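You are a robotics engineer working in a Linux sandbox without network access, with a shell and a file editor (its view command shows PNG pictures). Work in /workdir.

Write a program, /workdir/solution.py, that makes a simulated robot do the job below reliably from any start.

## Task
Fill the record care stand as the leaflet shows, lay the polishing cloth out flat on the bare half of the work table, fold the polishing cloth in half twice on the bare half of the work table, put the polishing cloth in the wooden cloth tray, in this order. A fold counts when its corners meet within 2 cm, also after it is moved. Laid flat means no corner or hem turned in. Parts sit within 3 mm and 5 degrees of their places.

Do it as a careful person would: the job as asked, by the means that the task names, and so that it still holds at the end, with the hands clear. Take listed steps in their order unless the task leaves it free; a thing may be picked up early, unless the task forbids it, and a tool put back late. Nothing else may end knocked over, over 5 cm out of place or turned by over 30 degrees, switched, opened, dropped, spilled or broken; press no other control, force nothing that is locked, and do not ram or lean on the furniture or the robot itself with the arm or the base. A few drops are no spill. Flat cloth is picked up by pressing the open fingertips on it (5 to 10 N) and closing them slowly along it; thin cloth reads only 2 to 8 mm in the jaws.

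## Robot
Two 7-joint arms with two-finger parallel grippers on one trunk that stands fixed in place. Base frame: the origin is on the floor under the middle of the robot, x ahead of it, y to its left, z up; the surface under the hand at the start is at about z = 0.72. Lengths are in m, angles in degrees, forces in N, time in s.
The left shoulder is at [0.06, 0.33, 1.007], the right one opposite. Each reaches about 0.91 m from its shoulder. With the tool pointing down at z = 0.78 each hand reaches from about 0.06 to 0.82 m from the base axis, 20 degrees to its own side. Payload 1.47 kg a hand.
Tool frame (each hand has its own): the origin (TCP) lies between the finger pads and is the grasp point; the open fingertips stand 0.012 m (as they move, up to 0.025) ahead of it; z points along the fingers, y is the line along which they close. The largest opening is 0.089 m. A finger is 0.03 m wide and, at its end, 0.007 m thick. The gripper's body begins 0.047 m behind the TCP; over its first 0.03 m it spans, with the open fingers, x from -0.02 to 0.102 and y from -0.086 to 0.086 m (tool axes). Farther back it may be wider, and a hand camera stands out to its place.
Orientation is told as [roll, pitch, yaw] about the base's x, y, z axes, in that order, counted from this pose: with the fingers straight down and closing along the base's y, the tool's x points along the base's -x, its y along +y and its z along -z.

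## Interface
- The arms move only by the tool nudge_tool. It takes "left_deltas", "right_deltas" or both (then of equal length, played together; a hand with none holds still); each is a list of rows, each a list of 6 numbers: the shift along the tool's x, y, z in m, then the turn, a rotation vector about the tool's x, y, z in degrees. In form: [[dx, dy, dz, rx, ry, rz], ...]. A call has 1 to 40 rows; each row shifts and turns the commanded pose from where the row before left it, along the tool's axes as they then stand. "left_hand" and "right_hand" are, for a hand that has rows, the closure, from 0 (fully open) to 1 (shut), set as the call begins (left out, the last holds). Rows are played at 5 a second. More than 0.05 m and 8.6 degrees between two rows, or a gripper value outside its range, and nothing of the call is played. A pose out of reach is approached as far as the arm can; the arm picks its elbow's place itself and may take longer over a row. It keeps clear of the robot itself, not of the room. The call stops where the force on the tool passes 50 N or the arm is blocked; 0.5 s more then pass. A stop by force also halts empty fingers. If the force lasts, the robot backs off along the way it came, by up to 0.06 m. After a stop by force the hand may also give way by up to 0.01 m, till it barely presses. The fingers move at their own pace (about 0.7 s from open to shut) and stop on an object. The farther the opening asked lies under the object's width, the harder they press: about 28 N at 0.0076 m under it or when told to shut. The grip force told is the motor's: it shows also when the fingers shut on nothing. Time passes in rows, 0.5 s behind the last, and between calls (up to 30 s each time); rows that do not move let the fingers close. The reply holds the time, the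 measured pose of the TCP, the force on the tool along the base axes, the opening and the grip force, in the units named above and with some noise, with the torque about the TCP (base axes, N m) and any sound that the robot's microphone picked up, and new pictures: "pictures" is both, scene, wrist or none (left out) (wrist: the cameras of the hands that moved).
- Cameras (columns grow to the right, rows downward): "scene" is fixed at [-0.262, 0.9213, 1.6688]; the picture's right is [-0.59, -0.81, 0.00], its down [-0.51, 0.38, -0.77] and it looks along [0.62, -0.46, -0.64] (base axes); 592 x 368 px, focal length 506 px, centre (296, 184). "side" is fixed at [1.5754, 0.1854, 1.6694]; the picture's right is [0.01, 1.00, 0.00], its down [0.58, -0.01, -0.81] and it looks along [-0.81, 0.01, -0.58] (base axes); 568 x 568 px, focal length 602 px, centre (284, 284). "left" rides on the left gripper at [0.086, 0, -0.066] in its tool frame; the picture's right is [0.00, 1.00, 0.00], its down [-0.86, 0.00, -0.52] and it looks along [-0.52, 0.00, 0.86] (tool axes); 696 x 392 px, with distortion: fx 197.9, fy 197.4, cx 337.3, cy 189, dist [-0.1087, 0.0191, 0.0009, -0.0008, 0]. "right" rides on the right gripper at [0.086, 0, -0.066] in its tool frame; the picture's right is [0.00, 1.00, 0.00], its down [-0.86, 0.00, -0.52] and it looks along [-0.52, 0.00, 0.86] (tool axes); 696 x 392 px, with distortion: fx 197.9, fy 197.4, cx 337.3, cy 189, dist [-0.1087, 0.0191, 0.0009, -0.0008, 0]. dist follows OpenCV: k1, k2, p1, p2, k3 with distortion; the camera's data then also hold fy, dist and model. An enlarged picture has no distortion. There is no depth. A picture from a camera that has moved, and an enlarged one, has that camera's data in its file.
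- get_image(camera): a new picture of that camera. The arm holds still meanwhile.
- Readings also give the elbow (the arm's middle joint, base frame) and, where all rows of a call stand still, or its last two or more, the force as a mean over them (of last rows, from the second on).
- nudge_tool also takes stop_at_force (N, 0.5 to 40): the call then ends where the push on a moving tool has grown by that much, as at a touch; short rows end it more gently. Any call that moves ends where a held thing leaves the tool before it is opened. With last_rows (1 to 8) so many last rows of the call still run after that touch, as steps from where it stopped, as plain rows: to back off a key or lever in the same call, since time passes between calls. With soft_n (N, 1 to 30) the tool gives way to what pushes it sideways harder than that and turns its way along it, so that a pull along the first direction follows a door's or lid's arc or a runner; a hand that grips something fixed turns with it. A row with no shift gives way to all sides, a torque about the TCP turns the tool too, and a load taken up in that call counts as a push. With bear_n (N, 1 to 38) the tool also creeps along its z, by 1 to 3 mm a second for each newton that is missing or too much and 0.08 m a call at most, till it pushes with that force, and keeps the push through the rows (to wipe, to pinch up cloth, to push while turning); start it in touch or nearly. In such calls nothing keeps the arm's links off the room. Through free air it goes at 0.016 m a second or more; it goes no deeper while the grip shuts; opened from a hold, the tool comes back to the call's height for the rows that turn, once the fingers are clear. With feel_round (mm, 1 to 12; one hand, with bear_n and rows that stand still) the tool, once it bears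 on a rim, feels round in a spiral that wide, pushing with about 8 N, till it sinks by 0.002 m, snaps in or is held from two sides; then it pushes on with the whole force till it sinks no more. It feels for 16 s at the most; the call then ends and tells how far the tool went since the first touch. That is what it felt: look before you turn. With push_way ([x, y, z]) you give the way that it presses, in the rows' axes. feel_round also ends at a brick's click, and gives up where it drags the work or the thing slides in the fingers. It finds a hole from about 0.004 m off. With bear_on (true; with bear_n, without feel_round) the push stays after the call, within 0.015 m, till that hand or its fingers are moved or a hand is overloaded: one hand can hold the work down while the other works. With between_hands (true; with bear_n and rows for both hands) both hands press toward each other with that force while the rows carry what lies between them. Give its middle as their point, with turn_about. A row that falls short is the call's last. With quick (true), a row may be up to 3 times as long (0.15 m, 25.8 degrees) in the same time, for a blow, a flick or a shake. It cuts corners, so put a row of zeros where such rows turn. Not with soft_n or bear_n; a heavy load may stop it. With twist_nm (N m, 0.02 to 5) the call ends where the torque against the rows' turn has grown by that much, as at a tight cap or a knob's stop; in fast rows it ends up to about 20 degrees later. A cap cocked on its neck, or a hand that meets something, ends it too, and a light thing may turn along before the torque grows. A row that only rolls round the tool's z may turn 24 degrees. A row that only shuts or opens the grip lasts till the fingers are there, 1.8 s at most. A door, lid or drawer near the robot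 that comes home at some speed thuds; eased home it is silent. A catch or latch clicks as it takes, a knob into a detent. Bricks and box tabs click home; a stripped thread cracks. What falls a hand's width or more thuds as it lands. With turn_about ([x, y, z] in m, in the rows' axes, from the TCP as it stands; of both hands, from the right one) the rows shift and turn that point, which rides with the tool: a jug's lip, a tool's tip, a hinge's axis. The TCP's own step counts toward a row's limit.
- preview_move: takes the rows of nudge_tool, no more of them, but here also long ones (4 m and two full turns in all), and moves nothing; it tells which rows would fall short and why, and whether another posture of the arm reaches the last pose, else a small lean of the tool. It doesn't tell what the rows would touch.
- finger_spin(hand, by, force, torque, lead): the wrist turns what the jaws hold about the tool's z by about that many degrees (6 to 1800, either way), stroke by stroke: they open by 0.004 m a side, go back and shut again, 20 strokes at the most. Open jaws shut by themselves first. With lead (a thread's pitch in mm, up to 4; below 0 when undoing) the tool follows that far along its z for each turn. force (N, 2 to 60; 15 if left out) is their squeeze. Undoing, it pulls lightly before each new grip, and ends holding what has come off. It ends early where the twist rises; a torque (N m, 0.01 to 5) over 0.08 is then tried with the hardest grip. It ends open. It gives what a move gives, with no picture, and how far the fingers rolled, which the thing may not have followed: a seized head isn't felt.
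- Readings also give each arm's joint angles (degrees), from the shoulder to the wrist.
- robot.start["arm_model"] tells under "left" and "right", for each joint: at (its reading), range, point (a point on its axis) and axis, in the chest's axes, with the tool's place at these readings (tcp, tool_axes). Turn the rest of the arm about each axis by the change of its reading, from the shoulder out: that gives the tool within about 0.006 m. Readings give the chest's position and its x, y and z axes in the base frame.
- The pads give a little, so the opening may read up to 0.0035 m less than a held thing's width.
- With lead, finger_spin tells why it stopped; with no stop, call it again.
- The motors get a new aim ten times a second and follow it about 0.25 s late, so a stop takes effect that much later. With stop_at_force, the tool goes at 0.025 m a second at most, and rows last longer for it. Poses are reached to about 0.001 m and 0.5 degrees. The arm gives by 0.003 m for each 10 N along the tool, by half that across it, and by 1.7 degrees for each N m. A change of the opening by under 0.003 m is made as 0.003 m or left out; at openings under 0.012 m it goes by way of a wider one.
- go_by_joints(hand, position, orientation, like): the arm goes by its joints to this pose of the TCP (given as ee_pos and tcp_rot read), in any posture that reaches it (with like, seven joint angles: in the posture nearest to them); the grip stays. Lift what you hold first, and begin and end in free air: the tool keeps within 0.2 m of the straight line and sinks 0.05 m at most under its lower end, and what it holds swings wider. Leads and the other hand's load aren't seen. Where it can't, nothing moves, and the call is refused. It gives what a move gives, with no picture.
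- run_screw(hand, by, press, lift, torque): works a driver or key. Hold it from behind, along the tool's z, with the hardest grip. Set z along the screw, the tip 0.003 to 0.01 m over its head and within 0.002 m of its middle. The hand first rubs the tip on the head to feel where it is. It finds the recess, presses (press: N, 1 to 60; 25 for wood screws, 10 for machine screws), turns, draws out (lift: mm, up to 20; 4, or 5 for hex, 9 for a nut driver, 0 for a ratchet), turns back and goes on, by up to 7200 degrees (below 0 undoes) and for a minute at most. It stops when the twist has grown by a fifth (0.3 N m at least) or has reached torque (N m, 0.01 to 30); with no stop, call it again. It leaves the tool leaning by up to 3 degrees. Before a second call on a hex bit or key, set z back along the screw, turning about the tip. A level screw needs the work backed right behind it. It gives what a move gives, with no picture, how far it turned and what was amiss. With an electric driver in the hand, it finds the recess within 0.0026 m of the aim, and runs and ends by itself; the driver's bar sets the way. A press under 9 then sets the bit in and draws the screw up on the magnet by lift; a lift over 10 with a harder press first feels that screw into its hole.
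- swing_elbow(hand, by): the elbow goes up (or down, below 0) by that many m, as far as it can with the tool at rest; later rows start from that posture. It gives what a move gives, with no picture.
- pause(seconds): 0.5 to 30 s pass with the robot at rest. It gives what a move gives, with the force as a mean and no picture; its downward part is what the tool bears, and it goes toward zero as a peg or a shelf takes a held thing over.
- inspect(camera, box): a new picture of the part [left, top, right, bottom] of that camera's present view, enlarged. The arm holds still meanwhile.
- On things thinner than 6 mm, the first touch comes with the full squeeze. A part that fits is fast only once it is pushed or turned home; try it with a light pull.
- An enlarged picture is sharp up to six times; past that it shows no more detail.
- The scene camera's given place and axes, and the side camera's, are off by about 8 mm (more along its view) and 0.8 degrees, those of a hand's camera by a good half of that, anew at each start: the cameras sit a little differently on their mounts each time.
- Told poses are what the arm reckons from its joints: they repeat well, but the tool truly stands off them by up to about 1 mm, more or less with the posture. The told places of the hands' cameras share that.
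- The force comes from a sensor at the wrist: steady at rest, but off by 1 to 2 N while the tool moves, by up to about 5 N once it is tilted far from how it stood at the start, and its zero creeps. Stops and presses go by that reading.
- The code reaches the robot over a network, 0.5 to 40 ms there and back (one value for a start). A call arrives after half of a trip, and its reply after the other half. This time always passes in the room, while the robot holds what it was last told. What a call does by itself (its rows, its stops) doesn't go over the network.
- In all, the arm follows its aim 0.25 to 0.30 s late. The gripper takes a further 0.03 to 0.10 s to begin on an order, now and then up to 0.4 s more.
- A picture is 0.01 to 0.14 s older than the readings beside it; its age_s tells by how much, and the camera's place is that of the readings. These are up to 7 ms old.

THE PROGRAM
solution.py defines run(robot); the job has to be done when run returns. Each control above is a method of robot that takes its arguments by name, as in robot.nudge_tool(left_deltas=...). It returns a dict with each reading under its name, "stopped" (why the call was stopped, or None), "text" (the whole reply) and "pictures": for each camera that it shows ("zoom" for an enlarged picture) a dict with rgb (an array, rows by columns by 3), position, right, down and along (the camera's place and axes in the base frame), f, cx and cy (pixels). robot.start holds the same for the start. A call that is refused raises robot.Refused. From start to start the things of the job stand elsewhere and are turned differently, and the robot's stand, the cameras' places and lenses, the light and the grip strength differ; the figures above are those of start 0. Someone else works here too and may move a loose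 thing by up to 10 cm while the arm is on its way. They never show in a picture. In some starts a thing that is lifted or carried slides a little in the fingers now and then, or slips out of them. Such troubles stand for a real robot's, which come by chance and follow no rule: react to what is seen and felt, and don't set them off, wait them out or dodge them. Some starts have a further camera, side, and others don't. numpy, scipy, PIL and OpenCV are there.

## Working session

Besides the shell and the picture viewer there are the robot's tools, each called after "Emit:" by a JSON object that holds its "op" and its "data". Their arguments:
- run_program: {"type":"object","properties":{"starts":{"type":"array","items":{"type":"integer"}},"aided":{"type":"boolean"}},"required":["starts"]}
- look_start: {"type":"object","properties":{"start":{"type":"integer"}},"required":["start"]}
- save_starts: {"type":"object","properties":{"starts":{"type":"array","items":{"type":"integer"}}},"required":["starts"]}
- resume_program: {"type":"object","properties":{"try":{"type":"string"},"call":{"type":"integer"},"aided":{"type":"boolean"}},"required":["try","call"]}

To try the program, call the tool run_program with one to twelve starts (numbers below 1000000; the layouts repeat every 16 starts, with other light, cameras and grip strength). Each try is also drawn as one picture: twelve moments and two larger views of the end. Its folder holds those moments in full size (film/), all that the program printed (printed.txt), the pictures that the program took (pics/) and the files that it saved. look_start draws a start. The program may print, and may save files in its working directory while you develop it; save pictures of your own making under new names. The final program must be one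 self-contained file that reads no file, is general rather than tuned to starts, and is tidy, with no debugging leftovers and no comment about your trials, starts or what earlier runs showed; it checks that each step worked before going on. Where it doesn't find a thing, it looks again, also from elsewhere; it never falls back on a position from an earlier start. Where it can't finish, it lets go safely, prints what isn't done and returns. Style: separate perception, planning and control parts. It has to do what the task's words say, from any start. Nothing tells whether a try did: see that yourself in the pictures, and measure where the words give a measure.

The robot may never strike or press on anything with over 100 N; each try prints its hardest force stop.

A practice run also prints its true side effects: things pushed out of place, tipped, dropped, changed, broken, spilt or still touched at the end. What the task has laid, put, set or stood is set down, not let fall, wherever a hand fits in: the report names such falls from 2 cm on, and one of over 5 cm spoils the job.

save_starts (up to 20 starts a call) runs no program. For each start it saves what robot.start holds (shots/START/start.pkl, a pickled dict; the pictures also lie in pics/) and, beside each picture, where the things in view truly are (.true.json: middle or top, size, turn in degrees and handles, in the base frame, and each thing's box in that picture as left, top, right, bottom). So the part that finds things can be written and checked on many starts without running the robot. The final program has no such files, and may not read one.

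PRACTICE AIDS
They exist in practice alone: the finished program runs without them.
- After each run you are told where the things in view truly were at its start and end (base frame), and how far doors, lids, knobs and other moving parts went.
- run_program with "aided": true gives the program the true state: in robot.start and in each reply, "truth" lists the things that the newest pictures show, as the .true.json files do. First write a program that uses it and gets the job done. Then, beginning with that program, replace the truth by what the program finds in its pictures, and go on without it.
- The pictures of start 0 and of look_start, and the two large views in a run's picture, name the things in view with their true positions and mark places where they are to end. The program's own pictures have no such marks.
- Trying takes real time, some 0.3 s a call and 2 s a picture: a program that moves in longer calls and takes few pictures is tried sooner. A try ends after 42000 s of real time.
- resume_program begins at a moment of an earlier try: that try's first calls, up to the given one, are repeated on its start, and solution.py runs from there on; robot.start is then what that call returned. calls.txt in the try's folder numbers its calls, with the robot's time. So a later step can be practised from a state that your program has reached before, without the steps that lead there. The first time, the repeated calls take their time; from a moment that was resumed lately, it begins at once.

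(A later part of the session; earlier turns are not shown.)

```bash
cd /workdir && cat src/f_cloth.py; cat src/e_plan.py
```

```text
# ======================================================================================
# Planning: where to pinch the cloth and how to lead it
# ======================================================================================

HALF = CLOTH_SIDE / 2
AHEAD, LEFTWARD = np.eye(3)[:2]
CORNERS = np.array([[-1, -1, 0], [1, -1, 0], [1, 1, 0], [-1, 1, 0]], float)
HEM_INSET = 0.052
SIDE_INSET = 0.028
CREASE_OPENING = 0.046
GATHER_OPENING = 0.072
GATHERED_LENGTH = 0.251
EDGE_OPENING = 0.034
PINCH_FORCE = 10
FLAT_WITHIN = 0.0105
SIZES = ((CLOTH_SIDE, CLOTH_SIDE), (HALF, CLOTH_SIDE), (HALF, HALF))
LAYS = ("lift", "swing", "turn")

# Stances are the yaws of hands that work side by side: with their cameras inward, both to the right, or outward.
WIDE = {"left": 90, "right": -90}
NARROW = {"left": 90, "right": 90}
CLOSE = {"left": -90, "right": 90}
LEAST_SPANS = ((WIDE, 0.257), (NARROW, 0.207))


def fingertips(pose, gap=0.0):
    return pose.at + fingertip_reach(gap) * pose.axes[:, 2]


def tip_pose(side, tip, axes):
    """The pose of the tool that has its shut fingertips at tip, leaning as much as the arm needs."""
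    for _ in range(2):
        axes = within_reach(side, Pose(tip - fingertip_reach(0.0) * axes[:, 2], axes)).axes
    return Pose(tip - fingertip_reach(0.0) * axes[:, 2], axes)


def pinch_pose(side, point, closing, opening, turn=100, obstacles=()):
    """The pose that has both open fingertips level at a point, closing along a heading, or None.
    Of the two ways round, it takes the one whose wrist is turned nearest to turn."""
    skin = hand_shape(opening).skin(0.015)
    for lean in range(0, 21, 2):
        tip = point + UP * 0.015 * np.sin(np.radians(lean))
        leaning = [tool_axes(0, pitch, yaw) for pitch in (-lean, lean) for yaw in (closing - 90, closing + 90)]
        poses = [Pose(tip - fingertip_reach(opening) * axes[:, 2], axes) for axes in leaning]
        for pose in sorted(poses, key=lambda pose: abs(wrist_turn(side, pose) - turn)):
            if (all(reachable(side, pose.shifted(UP * rise), MOST_TURN) for rise in (0, 0.05))
                    and (clearances(pose.world(skin), obstacles) > 0.012).all()):
                return pose
    return None


def press_pose(side, frame, point):
    """The pose that has the shut fingertips at a point of the frame, leaning about its y so that their whole width bears."""
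    for lean in range(41):
        axes = turned(LEFTWARD * -np.radians(lean)) @ tool_axes(0, 0, WIDE[side])
        pose = frame.carrying(Pose(point + UP * 0.007 * np.sin(np.radians(lean)) - fingertip_reach(0.0) * axes[:, 2], axes))
        if stretch(side, pose) < ARM_LENGTH - 0.008:
            break
    return pose


def upright(side, pose, tip):
    """Axes with the fingers straight down and as near to the pose's yaw as the wrist allows at tip."""
    turn = wrist_turn(side, pose) + SIDES[side] * wrapped(heading(pose.at - SHOULDERS[side]) - heading(tip - SHOULDERS[side]))
    return tool_axes(0, 0, yaw_for(side, tip, np.clip(turn, 15, MOST_TURN)))


def side_gaps(outline, oblong, size, corner_margin=0.02):
    """For the near, right, far and left side of an oblong, how far points along it lie outside the outline."""
    corners = oblong.world(CORNERS * [*size, 0] / 2)
    gaps = []
    for a, b in zip(np.roll(corners, 1, axis=0), corners):
        gaps.append(outline.gap(np.linspace(a + corner_margin * unit(b - a), b - corner_margin * unit(b - a), 40)))
    return np.array(gaps)


def open_hem(outline, inward=0):
    """The side that has the cloth toward the heading inward, if most of the cloth lies open and that side is straight and
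    long enough for both hands: a frame on it with x inward, and the room that there is along it for two pinches. Else None."""
    side, length = outline.straight_side(inward + 180)
    places = np.arange(0.019 - length / 2, length / 2 - 0.019, 0.001)
    pads = [side.world([[HEM_INSET + x, place, 0] for x in (-0.027, 0.027)]) for place in places]
    places = places[[outline.gap(pair).max() < -0.01 for pair in pads]]
    if (outline.area < 0.53 * CLOTH_SIDE ** 2 or length > 0.34 or abs(heading(side.axes[:, 0]) - inward) > 32
            or len(places) < 1000 * LEAST_SPANS[-1][1] or np.abs(places).max() < length / 2 - 0.03):
        return None
    return side.carrying(Pose(LEFTWARD * (places[0] + places[-1]) / 2)), np.ptp(places)


def paired_pinches(frame, line, span, stance):
    """Poses for both hands that pinch across a line so far apart, or None. line is its middle, with y along it."""
    poses = {}
    for side, sign in SIDES.items():
        place = line.carrying(Pose(sign * span / 2 * LEFTWARD))
        wish = frame.carrying(place).carrying(Pose(np.zeros(3), tool_axes(0, 0, stance[side])))
        poses[side] = pinch_pose(side, wish.at, heading(frame.axes @ line.axes[:, 0]), CREASE_OPENING, wrist_turn(side, wish))
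        if not poses[side] or np.linalg.norm(wish.turn_to(poses[side])) > 45 or place.world(CORNERS * [0.03, 0.015, 0])[:, 0].min() < 0.007:
            return None
    return poses


def near_pinches(frame, outline):
    """Poses for both hands that pinch the near side by its ends, and their stance; or None."""
    found = open_hem(outline)
    if not found:
        return None
    side, room = found
    stance, least = next((choice for choice in LEAST_SPANS if choice[1] <= room), LEAST_SPANS[-1])
    poses = paired_pinches(frame, side.carrying(Pose(AHEAD * HEM_INSET)), max(room - 0.018, least), stance)
    return poses and (poses, stance)


def side_pinches(frame, outline):
    """Poses for both hands that pinch the right side, the left hand at its near end and the right one as far along as
    it reaches; or None."""
    found = open_hem(outline, 90)
    if not found:
        return None
    side, room = found
    for less in np.arange(0.018, room - LEAST_SPANS[-1][1], 0.005):
        poses = paired_pinches(frame, side.carrying(Pose([HEM_INSET, (less - 0.018) / 2, 0])), room - less, NARROW)
        if poses and frame.local(poses["right"].at)[0] < 0.305:
            return poses
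    return None


def leaning_back(side, pose, angle):
    """The pose with the wrist leaning toward its shoulder."""
    hinge = np.cross(unit(at_height(pose.at - SHOULDERS[side], 0)), UP)
    return tip_pose(side, fingertips(pose), turned(hinge * np.radians(angle)) @ pose.axes)


def close_pinch(side, line, place, opening):
    """The pose of a hand that pinches across a line close beside the other hand, at a place along the line's y."""
    axes = tool_axes(0, 0, CLOSE[side])
    return line.carrying(Pose(place * LEFTWARD - fingertip_reach(opening) * axes[:, 2], axes))


def crease_pinch(packet):
    """The right hand's pose for taking the folded cloth by the middle of its last crease: one fingertip bears on
    the cloth just behind the crease, which lifts it, and the other is rolled down to the table before it."""
    axes = turned(LEFTWARD * np.radians(4)) @ tool_axes(0, 0, -90)
    tip = np.array([HALF / 2 - 0.023 + EDGE_OPENING / 2, 0, 0.002])
    return packet.carrying(Pose(tip - fingertip_reach(EDGE_OPENING) * axes[:, 2], axes))


def faults(outline, square):
    """For each of the square's CORNERS, how far the outline strays from it or from the sides next to it."""
    sides = side_gaps(outline, square, SIZES[0])
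    sides = np.maximum(sides + 0.002, -sides - 0.001)
    beside = np.maximum(sides[:, 20:].max(axis=1), np.roll(sides[:, :20].max(axis=1), -1))
    return np.maximum(outline.gap(square.world(CORNERS * HALF)), beside)


def suitable_remedies(outline, square, tried):
    """Yields what may help cloth that doesn't lie flat, the most promising first, given what has been tried.
    Smoothing opens what is tucked under the near hem, wiping a corner that is turned up, and lifting the cloth by a hem
    what hangs opposite. Swinging it round and turning it over bring other faults to those places."""
    lays = [remedy for remedy in tried if remedy in LAYS]
    lately = list(itertools.takewhile(lambda remedy: remedy not in LAYS, reversed(tried)))
    corners = faults(outline, square)
    near, right, far, left = np.percentile(side_gaps(outline, square, SIZES[0]), 70, axis=1) > 0.012
    is_square = corners.max() < 0.045 and abs(heading(square.axes[:, 0])) < 12
    is_dog_eared = is_square and not (near or right or far or left)
    if outline.points[:, 0].min() < 0.001 and tried[-1:] != ["pull"]:
        yield "pull"
    if is_square and "smooth" not in lately:
        yield "smooth"
    if is_dog_eared and "wipe" not in lately:
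        yield "wipe"
    if len(lays) < (8 if outline.area > 0.8 * CLOTH_SIDE ** 2 else 4):
        if lays and lays[-1] != "turn":
            if right or left or (is_dog_eared and corners.argmax() % 2):
                yield "swing"
            if is_square or lays[-1] == "swing" or lays[-2:] == ["lift", "lift"]:
                yield "turn"
        yield from ("lift", "swing")


def find_folded(outline, folds, facing):
    """The pose of the cloth if the outline shows it neatly folded so many times, or None. Its x points to the last
    crease, which lies about along the heading facing."""
    oblong = fit_oblong(outline, SIZES[folds], facing)
    sides = side_gaps(outline, oblong, SIZES[folds])
    excess = -(np.median(sides[:2], axis=1) + np.median(sides[2:], axis=1))
    return oblong if np.abs(sides).max() < 0.012 and excess.max() < 0.011 else None


def lies_in_tray(outline, tray):
    """Whether the outline is that of the twice folded cloth and lies within the walls of the tray at this pose."""
    packet = fit_oblong(outline, SIZES[2], heading(tray.axes[:, 0]))
    return (np.abs(tray.local(outline.points)[:, :2]).max() < TRAY_ROOM / 2 + 0.003
            and np.abs(side_gaps(outline, packet, SIZES[2])).max() < 0.018)


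def lies_at(pose, goal, distance, angle):
    return apart(pose.at, goal.at) < distance and np.linalg.norm(pose.turn_to(goal)) < angle


def grip_pose(side, grip, opening, obstacles):
    """A pose for pinching at a grip, closing as nearly along its x as the arm can, or None."""
    for swerve in (0, 15, -15, 30, -30, 45, -45, 60, -60, 75, -75, 90):
        pose = pinch_pose(side, grip.at, heading(grip.axes[:, 0]) + swerve, opening, obstacles=obstacles)
        if pose is not None and wrist_turn(side, pose) < 250:
            return pose
    return None


def has_footing(points, tray):
    """How far each point lies within the places where fingers can stand: off the tray's rim and the table's edge."""
    points = np.atleast_2d(points)
    off_rim = np.abs(np.abs(tray.local(points)[:, :2]).max(axis=1) - TRAY_ROOM / 2)
    return np.minimum(off_rim - 0.03, points[:, 0] - 0.018)


def middle_grip(outline, tray):
    """The grip that lies deepest in the outline."""
    points = outline.middle + outline.plan.cells[::4, ::4].reshape(-1, 3)
    return Pose(points[np.minimum(-outline.gap(points), has_footing(points, tray)).argmax()])


def tip_grips(outline, tray, way):
    """Grips by the outline's tips, each with the fingers' opening, beginning with the tip that lies farthest in one way."""
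    grips, corners = [], outline.corners()
    for point, inward, angle in sorted(outline.spikes(), key=lambda spike: -spike[0] @ way):
        corner = next((corner for corner in corners if apart(corner.at, point) < 0.02), None)
        depth, opening = (0.025, 0.03) if corner is None else (0.038, 0.038)
        if corner is not None:
            point, inward = corner.at, unit(corner.axes[:, 0] + corner.axes[:, 1])
        for more in (0.0, 0.012):
            grip = Pose(point + (depth + more) * inward, about_up(heading(inward) + 90))
            if angle < 125 and has_footing(grip.at, tray)[0] > 0:
                grips.append((grip, opening + more))
    return grips


def shoulder_grip(outline, held, asides):
    """A grip far from the held point, and far aside from the line to the cloth's end, which is its diagonal.
    There it is near to a corner that shares a hem with the held one. asides are the angles from that line to choose from."""
    held = at_height(held, 0)
    diagonal = heading(max(outline.points - held, key=np.linalg.norm))
    pads = [[x * (CREASE_OPENING / 2 + 0.004), y, 0] for x in (-1, 0, 1) for y in (0, 0.013)]
    places = itertools.product(np.arange(0.18, 0.291, 0.005), asides)
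    for distance, aside in sorted(places, key=lambda place: -150 * place[0] - abs(place[1])):
        grip = Pose(held, about_up(diagonal + aside - 90)).carrying(Pose(LEFTWARD * distance))
        if outline.gap(grip.world(pads)).max() < -0.007 and grip.world(pads)[:, 0].min() > 0.008:
            return grip
    return None
# ======================================================================================
# Planning: what the arms reach, how to take a part and which way to go
# ======================================================================================

ARM_LENGTH = 0.638
WRIST_LENGTH = 0.247
MOST_TURN = 336


def stretch(side, pose):
    """How far the arm has to stretch from its shoulder for a pose of the tool."""
    along = pose.axes[:, 2]
    wrist = pose.at - WRIST_LENGTH * along - SHOULDERS[side]
    return float(np.hypot(wrist @ along, np.linalg.norm(np.cross(wrist, along)) - 0.076))


def tool_yaw(axes):
    return heading(axes[:, 1]) - 90.0


def wrist_turn(side, pose):
    """The tool's yaw, counted outward from the line of the arm. The last joint's stop lies at zero."""
    return (SIDES[side] * (tool_yaw(pose.axes) - heading(pose.at - SHOULDERS[side])) + 20.0) % 360.0 - 20.0


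def reachable(side, pose, most_turn=215):
    return stretch(side, pose) < ARM_LENGTH and 12 <= wrist_turn(side, pose) <= most_turn


def is_cramped(side, pose):
    """Whether the wrist is so near the shoulder that the elbow is at its stop."""
    return np.linalg.norm(pose.at - WRIST_LENGTH * pose.axes[:, 2] - SHOULDERS[side]) < 0.215


def within_reach(side, pose):
    """The pose, with the fingers leaning away from the shoulder, or toward it, as much as the arm needs to get there."""
    hinge = np.cross(unit(at_height(pose.at - SHOULDERS[side], 0)), UP) * (-1 if is_cramped(side, pose) else 1)
    for lean in range(0, 61):
        leaned = Pose(pose.at, turned(hinge * np.radians(lean)) @ pose.axes)
        if stretch(side, leaned) < ARM_LENGTH - 0.004 and not is_cramped(side, leaned):
            break
    return leaned


def yaw_for(side, point, turn):
    """The tool's yaw that has the wrist turned by so much at a point."""
    return heading(point - SHOULDERS[side]) + SIDES[side] * turn


def look_pose(side, eye, target, yaw):
    """A pose of the tool that has its camera at eye, and target in the part of the picture that the gripper leaves free."""
    ahead = np.degrees(np.arctan2((target - eye) @ about_up(yaw)[:, 0], eye[2] - target[2]))
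    axes = tool_axes(0, np.clip(14.0 - ahead, -30, 15), yaw)
    return within_reach(side, Pose(eye - axes @ HAND_CAMERA.at, axes))


def clearances(points, obstacles):
    """The least distance of the points from each obstacle."""
    return np.array([obstacle.distance(points).min() for obstacle in obstacles])


def between(side, start, goal, spacing=0.03):
    """Poses from start (left out) to goal, along which the wrist doesn't pass its stop."""
    swing = SIDES[side] * (wrist_turn(side, goal) - wrist_turn(side, start))
    swing += wrapped(heading(goal.at - SHOULDERS[side]) - heading(start.at - SHOULDERS[side]))
    unswung = Pose(goal.at, about_up(-swing) @ goal.axes)
    count = 1 + int(max(np.linalg.norm(goal.at - start.at) / spacing, abs(swing) / 15))
    poses = [(share, start.toward(unswung, share)) for share in np.linspace(0, 1, count + 1)[1:]]
    return [Pose(pose.at, about_up(share * swing) @ pose.axes) for share, pose in poses]


def route(side, start, goal, skin, obstacles, margin):
    """Waypoints up, across and down, as low as keeps the skin (points in the tool's frame) off the obstacles."""
    for floor in np.arange(min(start.at[2], goal.at[2]), 1.1, 0.008):
        ends = [Pose(at_height(pose.at, max(pose.at[2], floor)), pose.axes) for pose in (start, goal)]
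        across = [ends[0], *between(side, *ends)]
        if all(clearances(pose.world(skin), obstacles).min() > margin for pose in across):
            break
    return [*across, goal]


@dataclass
class Grasp:
    """pose is the tool's pose relative to the part; width is the part's width between the fingers."""
    pose: Pose
    width: float

    @property
    def opening(self):
        return self.width + 0.014

    @property
    def release(self):
        return self.width + 0.006


def grasp_choices(part):
    """All the ways to take an upright part from above, each with a cost for being less sure."""
    for rank, (width, height) in enumerate(part.holds):
        for pitch in (0, -4, -8, -12, -16, -20, -25, 8, 16):
            lean = np.radians(abs(pitch))
            for yaw in range(0, 360, 6) if part.is_round else (90, 270):
                axes = tool_axes(0, pitch, yaw)
                for shift in part.shifts or (0.0,):
                    pad = np.array([0, shift, height + 0.016 * np.sin(lean) + 0.005 * np.cos(lean)])
                    at = pad - axes[:, 2] * (fingertip_reach(width) - 0.005)
                    yield Grasp(Pose(at, axes), width), 4 * rank + 0.4 * abs(pitch) + 150 * abs(shift)


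def plan_grasp(side, part, origin, destination, obstacles):
    """The grasp that leaves the hand the most room both where the part is and where it goes, or None."""
    skins, best, least = {}, None, np.inf
    wanted = np.array([0.003 if obstacle.shape is STAND else 0.011 for obstacle in obstacles])
    choices = [(grasp, cost + 0.02 * abs(wrist_turn(side, destination.carrying(grasp.pose)) - 45))
               for grasp, cost in grasp_choices(part)]
    for grasp, cost in sorted(choices, key=lambda choice: choice[1]):
        if cost >= least:
            break
        ends = [origin.carrying(grasp.pose), destination.carrying(grasp.pose)]
        if not all(reachable(side, end.shifted(UP * rise)) for end in ends for rise in (0, 0.05)):
            continue
        if grasp.width not in skins:
            skins[grasp.width] = [hand_shape(gap).skin(0.009) for gap in (grasp.opening, grasp.release)]
        rooms = np.array([clearances(np.vstack([end.world(skin), end.world(skin) + UP * 0.025]), obstacles)
                          for end, skin in zip(ends, skins[grasp.width])])
        cost += (0.3 * (1000 * np.maximum(wanted - rooms, 0)) ** 2).sum()
        if rooms.min() > -0.001 and cost < least:
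            best, least = grasp, cost
    return best
```

```bash
cd /workdir && cat src/d_cloth.py; cat src/g_control.py; cat src/a_head.py
```

```text
# ======================================================================================
# Perception: the table's edge, the tray and the cloth
# ======================================================================================

def find_table_edge(view, board):
    """A frame on the table's near edge beside the board, with its x into the table, or None."""
    plan = Plan(Pose(at_height(board.world([-0.15, -0.3, 0]), TABLE_Z), board.axes), 0.3, 0.002)
    wood = plan.of(view, 2 * view.tones[..., 0] - view.tones[..., 2])
    known = ndimage.binary_erosion(plan.known(view), iterations=3)
    rise = known * ndimage.gaussian_filter(wood, (1, 2), order=(1, 0))
    rows, columns = np.arange(len(rise)), np.flatnonzero(known.sum(axis=0) > 60)[::3]
    if len(columns) < 30:
        return None
    slopes = np.arange(-0.3, 0.301, 0.01)
    lines = np.round(rows[:, None, None] + slopes[:, None] * (columns - len(rise) // 2)).astype(int)
    merits = np.percentile(rise[np.clip(lines, 0, len(rise) - 1), columns], 40, axis=-1)
    if merits.max() < 0.03:
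        return None
    near = np.clip(lines[np.unravel_index(merits.argmax(), merits.shape)] + np.arange(-2, 3)[:, None], 0, len(rise) - 1)
    weights = np.maximum(rise[near, columns], 0) ** 2
    points = plan.cells[near, columns]
    slope, offset = np.polyfit(points[..., 1].ravel(), points[..., 0].ravel(), 1, w=np.sqrt(weights).ravel())
    return plan.frame.carrying(Pose([offset, 0, 0], about_up(-np.degrees(np.arctan(slope)))))


def fit_tray(view, guess):
    """The tray as the view shows it near a guess, or None."""
    guesses = [Body(TRAY, guess.at, guess.axes @ about_up(turn)) for turn in range(-5, 6)]
    return locate([view], guesses, 0.014, (), 0.35)


def find_tray(view, edge):
    """The tray, as a dark square on the table, or None."""
    plan = Plan(edge.carrying(Pose([0.42, -0.25, 0.012])), 0.5, 0.005)
    redness = view.tones[..., 0] - 1.5 * view.tones[..., 1]
    pose = find_pattern(view, redness, plan, lambda deep, wide, _: (deep < 0.113) & (wide < 0.113))
    return pose and fit_tray(view, pose)


def yellowness(view):
    """How yellow each pixel is, in a measure by which wood and all greys are alike."""
    red, green, blue = np.moveaxis(np.log(cv2.GaussianBlur(view.rgb, (0, 0), 1.0) + 4.0), -1, 0)
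    return (green - blue) + 2 * (green - red)


class Outline:
    """What all the views show as covered by the cloth, about some middle and at its height, in the bench's frame."""

    def __init__(self, views, bench, middle):
        self.middle = at_height(middle, 0)
        self.plan = Plan(bench.carrying(Pose(middle)), 0.42, 0.0012)
        seen, bare, self.least_tint = False, False, np.inf
        for view in views:
            tint, known = self.plan.of(view, yellowness(view)), self.plan.known(view)
            if known.any():
                self.least_tint = np.percentile(tint[known], 25) + 0.22
                seen, bare = seen | known, bare | (known & (tint < self.least_tint))
        covered = np.broadcast_to(seen & ~bare, self.plan.cells.shape[:2]).astype(np.uint8)
        covered = cv2.morphologyEx(covered, cv2.MORPH_CLOSE, np.ones((3, 3), np.uint8))
        contours = cv2.findContours(covered, cv2.RETR_EXTERNAL, cv2.CHAIN_APPROX_NONE)[0]
        contour = max(contours, key=cv2.contourArea, default=np.zeros((1, 1, 2), np.int32))
        inside = cv2.drawContours(np.zeros_like(covered), [contour], 0, 1, cv2.FILLED)
        self.area = float(inside.sum()) * self.plan.step ** 2
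        self.centre = self.middle + (self.plan.cells[inside > 0].mean(axis=0) if self.area else 0)
        self.gaps = self.plan.step * (cv2.distanceTransform(1 - inside, cv2.DIST_L2, 5) - cv2.distanceTransform(inside, cv2.DIST_L2, 5))
        self.points = self.evenly_spaced(self.middle + self.plan.cells[contour[:, 0, 1], contour[:, 0, 0]])
        ahead = np.roll(self.points, -5, axis=0) - np.roll(self.points, 5, axis=0)
        self.normals = unit(np.cross(ahead, UP))
        if ((self.points - self.centre) * self.normals).sum() < 0:
            self.points, self.normals = self.points[::-1], -self.normals[::-1]

    @staticmethod
    def evenly_spaced(points):
        """Points 1 mm apart along a closed line."""
        points = ndimage.gaussian_filter1d(points, 1.0, axis=0, mode="wrap")
        lengths = np.r_[0, np.cumsum(np.linalg.norm(np.diff(points, axis=0), axis=1))]
        return np.c_[tuple(np.interp(np.arange(0, lengths[-1] + 1e-4, 0.001), lengths, values) for values in points.T)]

    def gap(self, points):
        """How far each point lies outside the outline; below zero inside it."""
        cells = (np.atleast_2d(points) - self.middle - self.plan.cells[0, 0]) / self.plan.step
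        return ndimage.map_coordinates(self.gaps, cells[:, :2].T, order=1, mode="nearest")

    def disagreement(self, view, margin=0.015):
        """The area that a later view shows as covered in a band outside the outline, or as bare well inside it."""
        covered = self.plan.of(view, yellowness(view)) > self.least_tint
        wrong = self.plan.known(view) & np.where(covered, np.abs(self.gaps - 2 * margin) < margin, self.gaps < -margin)
        return float(ndimage.binary_opening(wrong, iterations=3).sum()) * self.plan.step ** 2

    def later_length(self, view, line):
        """How long a later view shows the cloth to be along the x of a frame in the base frame."""
        plan = Plan(line.shifted(UP * 0.004), 0.2, 0.001)
        covered = plan.known(view) & (plan.of(view, yellowness(view)) > self.least_tint)
        places = plan.cells[covered[:, np.abs(plan.cells[0, :, 1]) < 0.008].mean(axis=1) > 0.5, 0, 0]
        return float(np.ptp(places)) if len(places) else 0.0

    def later_share(self, view, point):
        """What share of the table about a point in the base frame a later view shows as covered."""
        plan = Plan(Pose(point), 0.025, 0.002)
        known = plan.known(view)
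        return float((known & (plan.of(view, yellowness(view)) > self.least_tint)).sum() / max(known.sum(), 1))

    def straight_side(self, facing):
        """The longest straight stretch that faces about along a heading: its middle as a frame with x inward, and its length."""
        best, side = self.points[:0], Pose(self.centre, about_up(facing + 180))
        for yaw in facing + 180 + np.arange(-44, 45, 2):
            points = self.points[self.normals @ about_up(yaw)[:, 0] < -0.87]
            depths = points @ about_up(yaw)[:, 0]
            for depth in depths[::8]:
                if (np.abs(depths - depth) < 0.008).sum() > len(best):
                    best, side = points[np.abs(depths - depth) < 0.008], Pose(self.centre, about_up(yaw))
        if len(best) < 20:
            return side, 0.0
        deep, along, _ = side.local(best).T
        slope, offset = np.polyfit(along, deep, 1)
        middle = (along.min() + along.max()) / 2
        return side.carrying(Pose([offset + slope * middle, middle, 0], about_up(-np.degrees(np.arctan(slope))))), np.ptp(along) + 0.006

    def spikes(self, arm=25):
        """The outline's outward corners, the sharpest first: each as its place, the way inward and its angle."""
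        before, after = (unit(np.roll(self.points, shift, axis=0) - self.points) for shift in (arm, -arm))
        angles = np.degrees(np.arctan2(np.cross(after, before)[:, 2], (after * before).sum(axis=1))) % 360
        sharpest = np.flatnonzero((angles == ndimage.minimum_filter1d(angles, 2 * arm + 1, mode="wrap")) & (angles < 140))
        return [(self.points[k], unit(before[k] + after[k]), angles[k]) for k in sharpest[np.argsort(angles[sharpest])]]

    def corners(self, arm=70, tip=20):
        """The outline's square corners that have straight sides, each as a frame with x and y along those sides."""
        found = []
        for point, _, _ in self.spikes():
            run = np.roll(self.points, -np.linalg.norm(self.points - point, axis=1).argmin(), axis=0)
            after, before = run[tip:arm], run[-arm:-tip]
            if len(run) < 4 * arm:
                break
            axes = about_up(heading(unit(after[-1] - after[0]) + np.cross(unit(before[0] - before[-1]), UP)))
            across = [(before @ axes)[:, 0], (after @ axes)[:, 1]]
            corner = Pose(axes @ [across[0].mean(), across[1].mean(), 0], axes)
            if max(map(np.ptp, across)) < 0.008 and apart(corner.at, point) < 0.02:
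                found.append(corner)
        return found


def fit_oblong(outline, size, facing=0.0):
    """The pose of an oblong of this size (along its x and y) that has as much of the outline on its sides as can be.
    Its x lies within 45 degrees of the heading facing."""
    half, best, most = np.array(size) / 2, None, -np.inf
    places = np.arange(-0.1, 0.1001, 0.002)[:, None]
    for yaw in facing + np.arange(-45, 45, 1.5):
        axes = about_up(yaw)
        points, normals = (outline.points[::4] - outline.centre) @ axes, outline.normals[::4] @ axes
        shift, merit = np.zeros(3), 0.0
        for k in (0, 1):
            facing = np.where(np.abs(normals[:, k]) > 0.96, np.sign(normals[:, k]), np.nan)
            merits = (np.abs(points[:, k] - places - facing * half[k]) < 0.004).sum(axis=1)
            merits = merits - 0.5 * (np.abs(points[:, k] - places) > half[k] + 0.008).sum(axis=1)
            shift[k], merit = places[merits.argmax(), 0], merit + merits.max()
        if merit > most:
            best, most = Pose(outline.centre + axes @ shift, axes), merit

    def residuals(change):
        pose = best.carrying(Pose([*change[:2], 0], about_up(change[2])))
        misses = np.abs(pose.local(outline.points)[:, :2]) - half
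        return misses.max(axis=1), np.ones(len(misses))

    for scale in (0.003, 0.002):
        change = solve(lambda change: (residuals(change)[0] / scale, residuals(change)[1]), np.array([0.005, 0.005, 2.0]), 1.0)
        best = best.carrying(Pose([*change[:2], 0], about_up(change[2])))
    return best
# ======================================================================================
# Control: moving the hands and taking pictures
# ======================================================================================

class Setback(Exception):
    """A step didn't work, but may work when it is tried again."""


class Unfinished(Exception):
    """The job can't be carried on."""


class Rig:
    """The robot, with its latest readings. Poses are in the base frame."""

    def __init__(self, robot):
        self.robot = robot
        self.readings = dict(robot.start)
        self.lenses = robot.start["pictures"]
        self.cameras = {name: Camera() for name in self.lenses}

    def call(self, control, **arguments):
        reply = getattr(self.robot, control)(**arguments)
        self.readings.update(reply)
        return reply

    @property
    def time(self):
        return self.readings["time"]

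    def pose(self, side):
        return Pose(self.readings[f"{side}_ee_pos"], tool_axes(*self.readings[f"{side}_tcp_rot"]))

    def gap(self, side):
        return self.readings[f"{side}_finger_gap"]

    def grip(self, side):
        return self.readings[f"{side}_grip_force"]

    def hand(self, side, whole=True):
        return Body(hand_shape(self.gap(side), whole), self.pose(side).at, self.pose(side).axes)

    def force(self, side):
        return np.array(self.readings[f"{side}_wrist_force"])

    def torque(self, side):
        """The torque on the tool, about its own axes."""
        return np.array(self.readings[f"{side}_wrist_torque"]) @ self.pose(side).axes

    def move(self, paths, speed=0.2, gaps=None, rest=2, **options):
        """Moves each hand of paths through its waypoints (as many for each), starting and ending gently.
        gaps are openings to take as the move begins. Returns why the move was stopped, or None."""
        tracks = {side: [self.pose(side), *path] for side, path in paths.items()}
        legs = np.max([[max(np.linalg.norm(b.at - a.at) * 5 / speed, np.linalg.norm(a.turn_to(b)) / 7.5) + 1e-6
                        for a, b in zip(track, track[1:])] for track in tracks.values()], axis=0)
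        marks = np.r_[0, np.cumsum(legs)]
        count = int(np.ceil(marks[-1])) + (2 if marks[-1] > 1 else 0)
        paces = np.minimum(np.minimum(np.arange(count) + 1, count - np.arange(count)) / 3, 1)
        places = np.interp(np.cumsum(paces) / paces.sum() * marks[-1], marks, np.arange(len(marks)))
        rows = {}
        for side, track in tracks.items():
            legs_reached = np.minimum(places.astype(int), len(track) - 2)
            poses = [track[0], *(track[leg].toward(track[leg + 1], place - leg) for leg, place in zip(legs_reached, places))]
            rows[side] = [[*map(float, a.local(b.at)), *map(float, a.turn_to(b))] for a, b in zip(poses, poses[1:])]
        stopped = self.play({side: rows[side] + [[0.0] * 6] * rest for side in rows}, gaps, **options)
        if not stopped and any(np.linalg.norm(self.pose(side).at - path[-1].at) > 0.02 for side, path in paths.items()):
            return "the arm fell short of its goal"
        return stopped

    def play(self, rows, gaps=None, **options):
        closures = {f"{side}_hand": float(np.clip(1 - gap / WIDEST_GAP, 0, 1)) for side, gap in (gaps or {}).items()}
        for first in range(0, len(next(iter(rows.values()))), 40):
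            deltas = {f"{side}_deltas": side_rows[first:first + 40] for side, side_rows in rows.items()}
            stopped = self.call("nudge_tool", **deltas, **closures, **options)["stopped"]
            if stopped:
                return stopped
            closures = {}
        return None

    def hold(self, sides, rows=2, gap=None, **options):
        """Keeps the hands still for some rows, while their fingers go to the opening gap if one is given."""
        return self.play({side: [[0.0] * 6] * rows for side in sides}, None if gap is None else dict.fromkeys(sides, gap), **options)

    def settle(self, side, goal):
        """Takes out what is left sideways between the hand and a goal that it has nearly reached."""
        for _ in range(3):
            if apart(self.pose(side).at, goal.at) < 0.0006:
                break
            self.move({side: [goal]}, speed=0.05, rest=1)

    def take_posture(self, side, position, yaw):
        """Goes by the joints to a pose in free air, with the elbow up and the last joint on its outer side."""
        joints = [0, 0, 0, 90, 0, 90, -135]
        self.call("go_by_joints", hand=side, position=position, orientation=[0, 0, yaw], like=joints)

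    def look(self, name, points=None):
        """A view from a camera, enlarged to the given points, or of all that it sees."""
        lens = self.lenses[name]
        size = np.array(lens["rgb"].shape[1::-1])
        low, high = np.zeros(2), size
        if points is not None:
            camera = (self.pose(name).carrying(HAND_CAMERA) if name in SIDES
                      else Pose(lens["position"], np.c_[lens["right"], lens["down"], lens["along"]]))
            seen = camera.local(points)
            pixels = seen[:, :2] / np.maximum(seen[:, 2:], 0.02)
            squared = np.minimum((pixels ** 2).sum(axis=1, keepdims=True), 4.0)
            k1, k2 = lens.get("dist", (0, 0))[:2]
            pixels = np.clip(pixels * (1 + k1 * squared + k2 * squared ** 2) * lens["f"] + [lens["cx"], lens["cy"]], 0, size)
            half = size / 2 * np.clip((np.ptp(pixels, axis=0) / size).max(), 0.17, 1.0)
            middle = np.clip((pixels.min(axis=0) + pixels.max(axis=0)) / 2, half, size - half)
            low, high = middle - half, middle + half
        picture = self.call("inspect", camera=name, box=[int(round(edge)) for edge in (*low, *high)])["pictures"]["zoom"]
        return View(picture, self.cameras[name], [self.hand(side, side != name) for side in SIDES])
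"""Fill the record care stand, then lay the polishing cloth flat, fold it twice and put it in its tray.

The file has five parts: geometry, what is known of the things, perception, planning and control,
followed by the steps of the job. Lengths are in m and angles in degrees unless a comment says otherwise.
"""

import contextlib
import itertools
from dataclasses import dataclass
from functools import partial

import cv2
import numpy as np
from scipy import ndimage
from scipy.spatial.transform import Rotation
```

```bash
cd /workdir && cat xp.py xq.py; cat f2.py f3.py pick.py; ls runs/093_start25 | head -150 | tr '\n' ' '
```

```text
# ---- experiment helpers (dev only) ----
import os as _os, pickle as _pk, re as _re
START = int(_re.search(r'start(\d+)', _os.getcwd()).group(1))
_init = Rig.__init__
def _init2(self, robot):
    f = '/workdir/cache/lens%d.pkl' % START
    if 'scene' in robot.start.get('pictures', {}) and 'left' in robot.start['pictures']:
        _pk.dump(robot.start['pictures'], open(f, 'wb'))
    else:
        robot.start['pictures'] = _pk.load(open(f, 'rb')) if _os.path.exists(f) else _pk.load(open('/workdir/shots/%d/start.pkl' % START, 'rb'))['pictures']
    _init(self, robot)
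    _RIG[0] = self
    t = robot.start.get('truth')
    if t: _TRUTH.update({x['name']: x for x in (t['things'] if isinstance(t, dict) else t)})
Rig.__init__ = _init2
def true_corners():
    c = _TRUTH['polishing cloth']; k = np.array(c['own_corners'])
    0 and log('  TRUE corners', (k * 1000).round().astype(int).tolist(), 'open', c['lies_open'], 'top', c['top_z'], 'sides', np.linalg.norm(k - np.roll(k, 1, 0), axis=1) * 1000)
    return k
def snap(rig, cam, pts, name):
    v = rig.look(cam, pts); im = v.rgb[..., ::-1].astype(np.uint8).copy()
    if 'polishing cloth' in _TRUTH:
        for i, u in enumerate(v.project(true_corners())):
            u = tuple(int(x) for x in np.clip(u, -999, 9999)); cv2.circle(im, u, 3, (0, 0, 255), 1); cv2.putText(im, str(i), (u[0] + 4, u[1] - 4), 0, .4, (255, 0, 0), 1)
    cv2.imwrite('s%03d_%s.png' % (_N[0], name), im); return v
def P(x, y, z, roll=0, pitch=0, yaw=0): return Pose([x, y, z], tool_axes(roll, pitch, yaw))
def overhead(rig, c, name, side='left', h=0.36, half=0.19):
    c = at_height(c, TABLE_Z); goal = look_pose(side, c + [-0.12, 0, h], c, 40); now = rig.pose(side)
    up = Pose(at_height(now.at, max(now.at[2], 0.9)), now.axes)
    rig.move({side: [up, *between(side, up, goal)]}); return snap(rig, side, around(c, half), name)
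def xpose(s, x, y, z, pitch=0, yaw=90):
    return within_reach(s, Pose([x, y, max(z, 0.745)], turned([0, np.radians(pitch), 0]) @ tool_axes(0, 0, yaw * SIDES[s])))
def pinch(rig, goals, gap=0.055, bear=7):
    S = list(goals)
    up = {s: Pose(at_height(rig.pose(s).at, max(rig.pose(s).at[2], 0.82)), rig.pose(s).axes) for s in S}
    rig.move({s: [up[s], Pose(at_height(g.at, 0.82), g.axes), Pose(at_height(g.at, 0.76), g.axes)] for s, g in goals.items()}, gaps=dict.fromkeys(S, gap), rest=0)
    rig.move({s: [Pose(at_height(g.at, 0.7425), g.axes)] for s, g in goals.items()}, 0.05, rest=1)
    rig.hold(S, 2, bear_n=bear); rig.hold(S, 2, 0.0, bear_n=bear)
    if max(rig.gap(s) for s in S) > 0.003: rig.hold(S, 2, 0.0, bear_n=3)
def park_right(rig): 
    now = rig.pose('right'); rig.move({'right': [Pose(at_height(now.at, max(now.at[2], 0.85)), now.axes), P(0.42, -0.25, 0.95, yaw=-70)]})
def touch(rig, goals, gap=0.02, bear=5):
    S = list(goals)
    up = {s: Pose(at_height(rig.pose(s).at, max(rig.pose(s).at[2], 0.80)), rig.pose(s).axes) for s in S}
    rig.move({s: [up[s], Pose(at_height(g.at, 0.80), g.axes), Pose(at_height(g.at, 0.765), g.axes)] for s, g in goals.items()}, gaps=dict.fromkeys(S, gap), rest=0)
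    rig.move({s: [Pose(at_height(g.at, 0.7212 + fingertip_reach(gap)), g.axes)] for s, g in goals.items()}, 0.05, rest=1)
    rig.hold(S, 2, bear_n=bear)
def shift(rig, sides, d, speed=0.06, **k):
    return rig.move({s: [rig.pose(s).shifted(np.array(d))] for s in sides}, speed, **k)
def sidepose(s, q, theta=42, psi=0):
    axes = turned([np.radians(-SIDES[s] * theta), 0, 0]) @ tool_axes(0, 0, -SIDES[s] * psi)
    return Pose(np.array(q) - 0.024 * axes[:, 2], axes)
def side_posture(rig, s, pose):
    rpy = Rotation.from_matrix(pose.axes @ FINGERS_DOWN).as_euler('xyz', degrees=True)
    rig.call('go_by_joints', hand=s, position=[float(x) for x in pose.at], orientation=[float(x) for x in rpy], like=[0, 5, 0, 135, 50, 60, 130])
    log(rig.readings[s + '_joint angles'])
def flat_axes(s, el, az, roll):
    k = SIDES[s]; return about_up(k * (90 - az)) @ turned([np.radians(-k * (90 - el)), 0, 0]) @ tool_axes(0, 0, 180 + k * roll)
def flatpose(s, q, el, az, roll, gap=0.0):
    """q: middle of the lower pad's tip line"""
    axes = flat_axes(s, el, az, roll); n = SIDES[s] * axes[:, 1]
    return Pose(np.array(q) + n * gap / 2 - fingertip_reach(gap) * axes[:, 2], axes)
def posture(rig, s, pose, like):
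    rpy = Rotation.from_matrix(pose.axes @ FINGERS_DOWN).as_euler('xyz', degrees=True)
    rig.call('go_by_joints', hand=s, position=[float(x) for x in pose.at], orientation=[float(x) for x in rpy], like=like)
    log(rig.readings[s + '_joint angles'])
RUN = int(_re.search(r'runs/(\d+)', _os.getcwd()).group(1))
# ---- cloth experiment helpers (dev only) ----
def dev_bench(rig, fresh=True):
    f = '/workdir/cache/bench%d.pkl' % START
    if fresh:
        rig.move({"right": [RESTING['right']]})
        rig.take_posture("left", *PARKED)
        sw = StandWork(rig); sw.search = lambda *a: True; sw.find_stand()
        b = Bench(rig, sw.board); b.survey()
        _pk.dump((b.board.at, b.board.axes, b.frame.at, b.frame.axes, b.tray.at, b.tray.axes, b.width, rig.cameras['left'].mount, rig.cameras['left'].gains), open(f, 'wb'))
        t = _TRUTH.get('wooden cloth tray') or _TRUTH.get('tray')
        log('bench', (b.frame.at - b.board.at) * 1000, round(heading(b.frame.axes[:, 0]), 2), 'w %.3f' % b.width, 'tray', t and ((b.tray.at - (t.get('top') or t['centre'])) * 1000, b.tray.yaw - t['yaw'] - 90))
    else:
        d = _pk.load(open(f, 'rb')); b = Bench(rig, Body(BOARD, d[0], d[1])); b.frame = Pose(d[2], d[3]); b.tray = Body(TRAY, d[4], d[5]); b.width = d[6]
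        rig.cameras['left'].mount, rig.cameras['left'].gains = d[7:9]
    _BENCH[0] = b
    return b
_BENCH = [None]
_sv = Bench.survey
def _sv2(b):
    _sv(b); _BENCH[0] = b; rig = b.rig
    _pk.dump((b.board.at, b.board.axes, b.frame.at, b.frame.axes, b.tray.at, b.tray.axes, b.width, rig.cameras['left'].mount, rig.cameras['left'].gains), open('/workdir/cache/bench%d.pkl' % START, 'wb'))
    log('  bench', b.frame.at * 1000, round(heading(b.frame.axes[:, 0]), 2), 'w %.3f' % b.width)
Bench.survey = _sv2
def tc():
    c = _TRUTH.get('polishing cloth')
    if not c: return None
    k = _BENCH[0].frame.local(np.array(c['own_corners']))
    log('  TRUE', (k * 1000).round().astype(int).tolist(), 'open', c['lies_open'], 'top %.0f' % (c['top_z'] * 1000 - 720), 'sides', (np.linalg.norm(k - np.roll(k, 1, 0), axis=1) * 1000).round(), 'MEET %.0f' % (1000 * np.linalg.norm(k[:, None] - k, axis=2).max()))
    return k
def planpic(view, o, name, polys=(), dots=()):
    im = o.plan.of(view, view.rgb)[..., ::-1].astype(np.uint8)[::-1, ::-1].copy(); n = len(im) - 1
    U = lambda p: tuple(n - int(round(x)) for x in ((np.asarray(p) - o.middle - o.plan.cells[0, 0]) / o.plan.step)[1::-1])
    for p in o.points[::4]: cv2.circle(im, U(p), 0, (255, 0, 255), -1)
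    for poly in polys: cv2.polylines(im, [np.array([U(p) for p in poly])], True, (0, 0, 255), 1)
    for p in dots: cv2.drawMarker(im, U(p), (255, 255, 0), cv2.MARKER_CROSS, 9)
    k = tc()
    for i, p in enumerate([] if k is None else k): cv2.circle(im, U(p), 3, (255, 0, 0), 1); cv2.putText(im, str(i), (U(p)[0] + 4, U(p)[1] - 4), 0, .45, (255, 0, 0), 1)
    cv2.imwrite('s%03d_%s.png' % (_N[0], name), im[170:-180, 120:-120])
_VIEW = [None]
_oi = Outline.__init__
def _oi2(self, views, *a, **k): _oi(self, views, *a, **k); self.view = views[0]
Outline.__init__ = _oi2
def _report(self, o):
    size = SIZES[self.folds]; sq = fit_oblong(o, size, self.crease if self.folds else 0)
    cs = sq.world(CORNERS * [*size, 0] / 2); sg = side_gaps(o, sq, size) * 1000
    extra = ('faults', faults(o, sq) * 1000, 'hem', (lambda r: r and (round(heading(r[0].axes[:, 0])), round(r[1] * 1000)))(open_hem(o)), self.remedies) if not self.folds else ('excess', -(np.median(sg[:2], axis=1) + np.median(sg[2:], axis=1)))
    log('  SEEN f%d area %.2f' % (self.folds, o.area / CLOTH_SIDE ** 2), sq.at[:2] * 1000, '%.1f' % heading(sq.axes[:, 0]), 'sides', sg.min(1).round(), sg.max(1).round(), 'corners', (o.gap(cs) * 1000).round(), *extra)
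    planpic(o.view, o, 'state', [cs])
_dis = Outline.disagreement
def _dis2(self, view, *a):
    r = _dis(self, view, *a); log('  DISAGREE %.1f cm2' % (r * 1e4)); return r
Outline.disagreement = _dis2
ClothWork.report = _report
def _note(self, o, g):
    h = open_hem(o); log('  NOTE area %.2f' % (o.area / CLOTH_SIDE ** 2), 'held %.0f' % (o.gap(self.bench.tip('right'))[0] * 1000), 'hem', h and round(h[1] * 1000), 'grip', g and (g.at[:2] * 1000, round(heading(g.axes[:, 0]))))
    planpic(o.view, o, 'kite', [g.world([[-.023, 0, 0], [.023, 0, 0]])] if g else [])
ClothWork.note = _note

def state(c, size, name, height=0.004):
    o = c.observe(height=height); f = fit_oblong(o, size); sg = side_gaps(o, f, size) * 1000
    log('  SEEN', name, 'area %.2f' % (o.area / CLOTH_SIDE ** 2), f.at[:2] * 1000, '%.1f' % heading(f.axes[:, 0]), 'sides', sg.min(1), sg.max(1))
    planpic(o.view, o, name, [f.world(CORNERS * [*size, 0] / 2)]); k = _BENCH[0].frame.local(np.array(_TRUTH['polishing cloth']['own_corners'])); log('  MEET %.0f' % (1000 * np.linalg.norm(k[:, None] - k, axis=2).max())); return f
def peek(rig, name):
    b = _BENCH[0]; snap(rig, 'side' if 'side' in rig.lenses else 'scene', b.frame.world([[x, y, z] for x in (0.05, 0.3) for y in ((-0.13, 0.13) if name == 'hang' else (-0.45, -0.05)) for z in (0, .17 if name == 'hang' else .05)]), name)
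    tc()
def _peek(self, name, v=0, line=None):
    if name == 'tent':
        log('  TENT LEN %.0f' % (1000 * v.later_length(self.rig.look('left'), line.carrying(Pose(LEFTWARD * 0.05)))), 'line', self.bench.frame.local(line.at) * 1000); tc(); return
    log('  GAPS', name, [(round(self.rig.gap(s) * 1000, 1), round(self.rig.grip(s))) for s in BOTH], 'LEN %.0f' % (v * 1000) if v else '')
    if name in ('pinched', 'taken'): jaws(self.rig, name, ['left' if name == 'pinched' else 'right'])
    if name in ('top', 'stretched'): snap(self.rig, 'side' if 'side' in self.rig.lenses else 'scene', self.bench.frame.world([[x, y, z] for x in (0.05, 0.2) for y in (-0.2, 0.2) for z in (0, .42)]), name); tc()
ClothWork.peek = _peek
def jaws(rig, name, sides=BOTH):
    for s in sides: snap(rig, s, rig.pose(s).world([[x, y, z] for x in (0, 0.03) for y in (-0.05, 0.05) for z in (-0.015, 0.07)]), name + '_' + s)
    tc()
def zoomat(rig, cam, p, half, name):
    b = _BENCH[0]; snap(rig, cam, b.frame.world(np.array(p) + half * np.array([[x, y, z] for x in (-1, 1) for y in (-1, 1) for z in (0, .5)])), name)
def closeup(rig, side, p, yaw, name, half=0.035, back=0.12, h=0.12):
    b = _BENCH[0]; eye = b.frame.world(np.array(p) - back * about_up(yaw)[:, 0] + UP * h); ax = tool_axes(0, -25, heading(b.frame.axes[:, 0]) + yaw)
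    b.travel({side: within_reach(side, Pose(eye - ax @ HAND_CAMERA.at, ax))}, 0.06, {side: 0.0}); zoomat(rig, side, p, half, name)
import glob,re,sys,numpy as np,ast,pickle
from lib import *
np.set_printoptions(precision=0,suppress=True,linewidth=200)
for d in sorted(sum([glob.glob('runs/'+p+'*') for p in sys.argv[1:]],[])):
    try: L=open(d+'/log.txt').read().split('\n')
    except: continue
    s=int(d.split('start')[1]); b=pickle.load(open('cache/bench%d.pkl'%s,'rb')); fr=Pose(b[2],b[3])
    last=None; st=None; seen=False; cur={}
    for l in L:
        for m in re.finditer(r' ([lr]) \[([^\]]*)\] \[([^\]]*)\] gap ([\d.-]+) g(-?\d+)',l):
            cur[m.group(1)]=(Pose(np.array(m.group(2).split(),float)/1000,tool_axes(*np.array(m.group(3).split(),float))),float(m.group(4)),int(m.group(5)))
        m=re.search(r'TRUE (\[\[.*\]\]) open ([\d.]+) top (\d+)',l)
        if 'SEEN' in l: seen=True
        if st is not None and 'GAPS pinched' in l:
            ax=st['ax']; mid=st['mid']
            off=lambda h:((fr.local(fingertips(cur[h][0]))*1000-mid)@ax)
            st['txt']+=' offL %.1f offR %.1f gapL %.1f g%d gapR %.1f %s'%(off('l'),off('r'),cur['l'][1],cur['l'][2],cur['r'][1],l.split(']')[-1])
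        if m:
            k=np.array(ast.literal_eval(m.group(1)),float)
            if st is not None and seen:
                q=k[st['ix']]; u=np.array([1.,0,0])
                print(d[5:],st['txt'],'=> lag vs far-inner: fo %.0f ni %.0f no %.0f'%tuple(q[[0,3,2],0]-q[1,0]),'dy',q[[0,3,2],1]-q[1,1],'z',q[:,2],'top',m.group(3),'MEET',l.split('MEET')[-1] if 'MEET' in l else ''); st=None
            if seen: last=k; 
            if seen and k[:,2].max()<99: pass
            seen=False
            if float(m.group(2))>.9: flat=k
        if '> fold_first' in l: p=last; order=[np.argmin(p[:,0]-p[:,1]),np.argmax(p[:,0]+p[:,1]),np.argmin(p[:,0]+p[:,1]),np.argmax(p[:,0]-p[:,1])]
        if '> fold_second' in l:
            q=last[order]; ax=unit(at_height(q[0]+q[1]-q[2]-q[3],0)); mid=q.mean(0)
            st={'ix':order,'ax':ax,'mid':mid,'txt':'shear far %.0f near %.0f'%((q[0]-q[1])@ax,(q[2]-q[3])@ax)}; seen=False
import glob,re,sys,numpy as np,ast,pickle
from lib import *
for d in sorted(sum([glob.glob('runs/'+p+'*') for p in sys.argv[1:]],[])):
    try: L=open(d+'/log.txt').read().split('\n')
    except: continue
    s=int(d.split('start')[1]); b=pickle.load(open('cache/bench%d.pkl'%s,'rb')); fr=Pose(b[2],b[3])
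    last=None; st=None; seen=False; cur={}; pin=None; pre={}
    for l in L:
        for m in re.finditer(r' ([lr]) \[([^\]]*)\] \[([^\]]*)\] gap ([\d.-]+) g(-?\d+)',l):
            h=m.group(1); cur[h]=(Pose(np.array(m.group(2).split(),float)/1000,tool_axes(*np.array(m.group(3).split(),float))),float(m.group(4)),int(m.group(5)))
            if 'bear_n' not in l and st and not (h=='r' and st.get('ridge')): pre[h]=cur[h]
        if st and 'GAPS ridge' in l: st['ridge']=cur['r']
        m=re.search(r'TRUE (\[\[.*\]\]) open ([\d.]+) top (\d+)',l)
        if 'SEEN' in l: seen=True; sl=l
        if st is not None and 'GAPS pinched' in l: pin=l
        if m:
            k=np.array(ast.literal_eval(m.group(1)),float)
            if pin:
                q=k[st['ix']]; ax=st['ax']; T=lambda c:fr.local(fingertips(c[0]))*1000; t=T(cur['l']); c=st['c']
                print(d[5:],'edge %.2f'%fr.at[0],'cmd L %.1f R %.1f'%((T(pre['l'])-c)@ax,(T(pre['r'])-c)@ax),'end L %.1f R %.1f'%((t-c)@ax,(T(st['ridge'])-c)@ax),'seen-true %.1f'%((c-st['mid'])@ax),
                  '| pinch off outer %.1f inner %.1f'%((t-(q[0]+q[2])/2)@ax,(t-(q[1]+q[3])/2)@ax),'len outer %.0f inner %.0f'%((q[0]-q[2])@ax,(q[1]-q[3])@ax),'gap',cur['l'][1],pin.split(']')[-1]); pin=None
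            if seen: last=k; st=None
            seen=False
        if '> fold_first' in l: p=last; order=[np.argmin(p[:,0]-p[:,1]),np.argmax(p[:,0]+p[:,1]),np.argmin(p[:,0]+p[:,1]),np.argmax(p[:,0]-p[:,1])]
        if '> fold_second' in l:
            q=last[order]; ax=unit(at_height(q[0]+q[1]-q[2]-q[3],0)); mid=q.mean(0)
            c=np.array([*map(float,re.search(r'\[([^\]]*)\]',sl).group(1).split()),0])
            st={'ix':order,'ax':ax,'mid':mid,'c':c}; seen=False
import glob,cv2,numpy as np,sys
# pick.py RUN scale cols start:call ... -> v/a.png
run,k,cols=sys.argv[1],float(sys.argv[2]),int(sys.argv[3]); ims=[]
for a in sys.argv[4:]:
    s,cs=a.split(':')
    for c in cs.split(','):
        for f in sorted(glob.glob(f'runs/{run}_start{s}/s{c}_*.png')):
            i=cv2.imread(f); i=cv2.resize(i,(int(461*k),int(351*k)),interpolation=cv2.INTER_AREA); cv2.putText(i,s+f.split('/')[-1][:-4],(3,12),0,.4,(255,255,255),1); ims.append(i)
ims+=[0*ims[0]]*(-len(ims)%cols)
cv2.imwrite('v/a.png',np.vstack([np.hstack(ims[i:i+cols]) for i in range(0,len(ims),cols)]))
calls.txt film film.png log.txt pics printed.txt s174_state.png s190_kite.png s208_kite.png s212_state.png s243_state.png s263_state.png s274_state.png s301_top.png s322_state.png s342_state.png s350_state.png s358_state.png s366_state.png s391_pinched_left.png s399_state.png s410_taken_right.png s418_state.png s427_state.png s438_taken_right.png s443_state.png solution.py v004.pkl v005.pkl v007.pkl v009.pkl v011.pkl v013.pkl v015.pkl v018.pkl v020.pkl v025.pkl v027.pkl v030.pkl v032.pkl v040.pkl v042.pkl v046.pkl v048.pkl v050.pkl v053.pkl v055.pkl v060.pkl v062.pkl v065.pkl v067.pkl v072.pkl v074.pkl v077.pkl v079.pkl v084.pkl v086.pkl v090.pkl v092.pkl v094.pkl v097.pkl v099.pkl v105.pkl v107.pkl v109.pkl v112.pkl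 v114.pkl v120.pkl v122.pkl v124.pkl v127.pkl v129.pkl v135.pkl v137.pkl v139.pkl v142.pkl v144.pkl v150.pkl v152.pkl v154.pkl v157.pkl v159.pkl v164.pkl v166.pkl v168.pkl v170.pkl v172.pkl v174.pkl v176.pkl v178.pkl v190.pkl v208.pkl v212.pkl v232.pkl v243.pkl v263.pkl v274.pkl v301.pkl v311.pkl v322.pkl v324.pkl v342.pkl v350.pkl v358.pkl v366.pkl v369.pkl v379.pkl v390.pkl v391.pkl v399.pkl v400.pkl v403.pkl v410.pkl v418.pkl v419.pkl v427.pkl v428.pkl v431.pkl v438.pkl v443.pkl v444.pkl 
```

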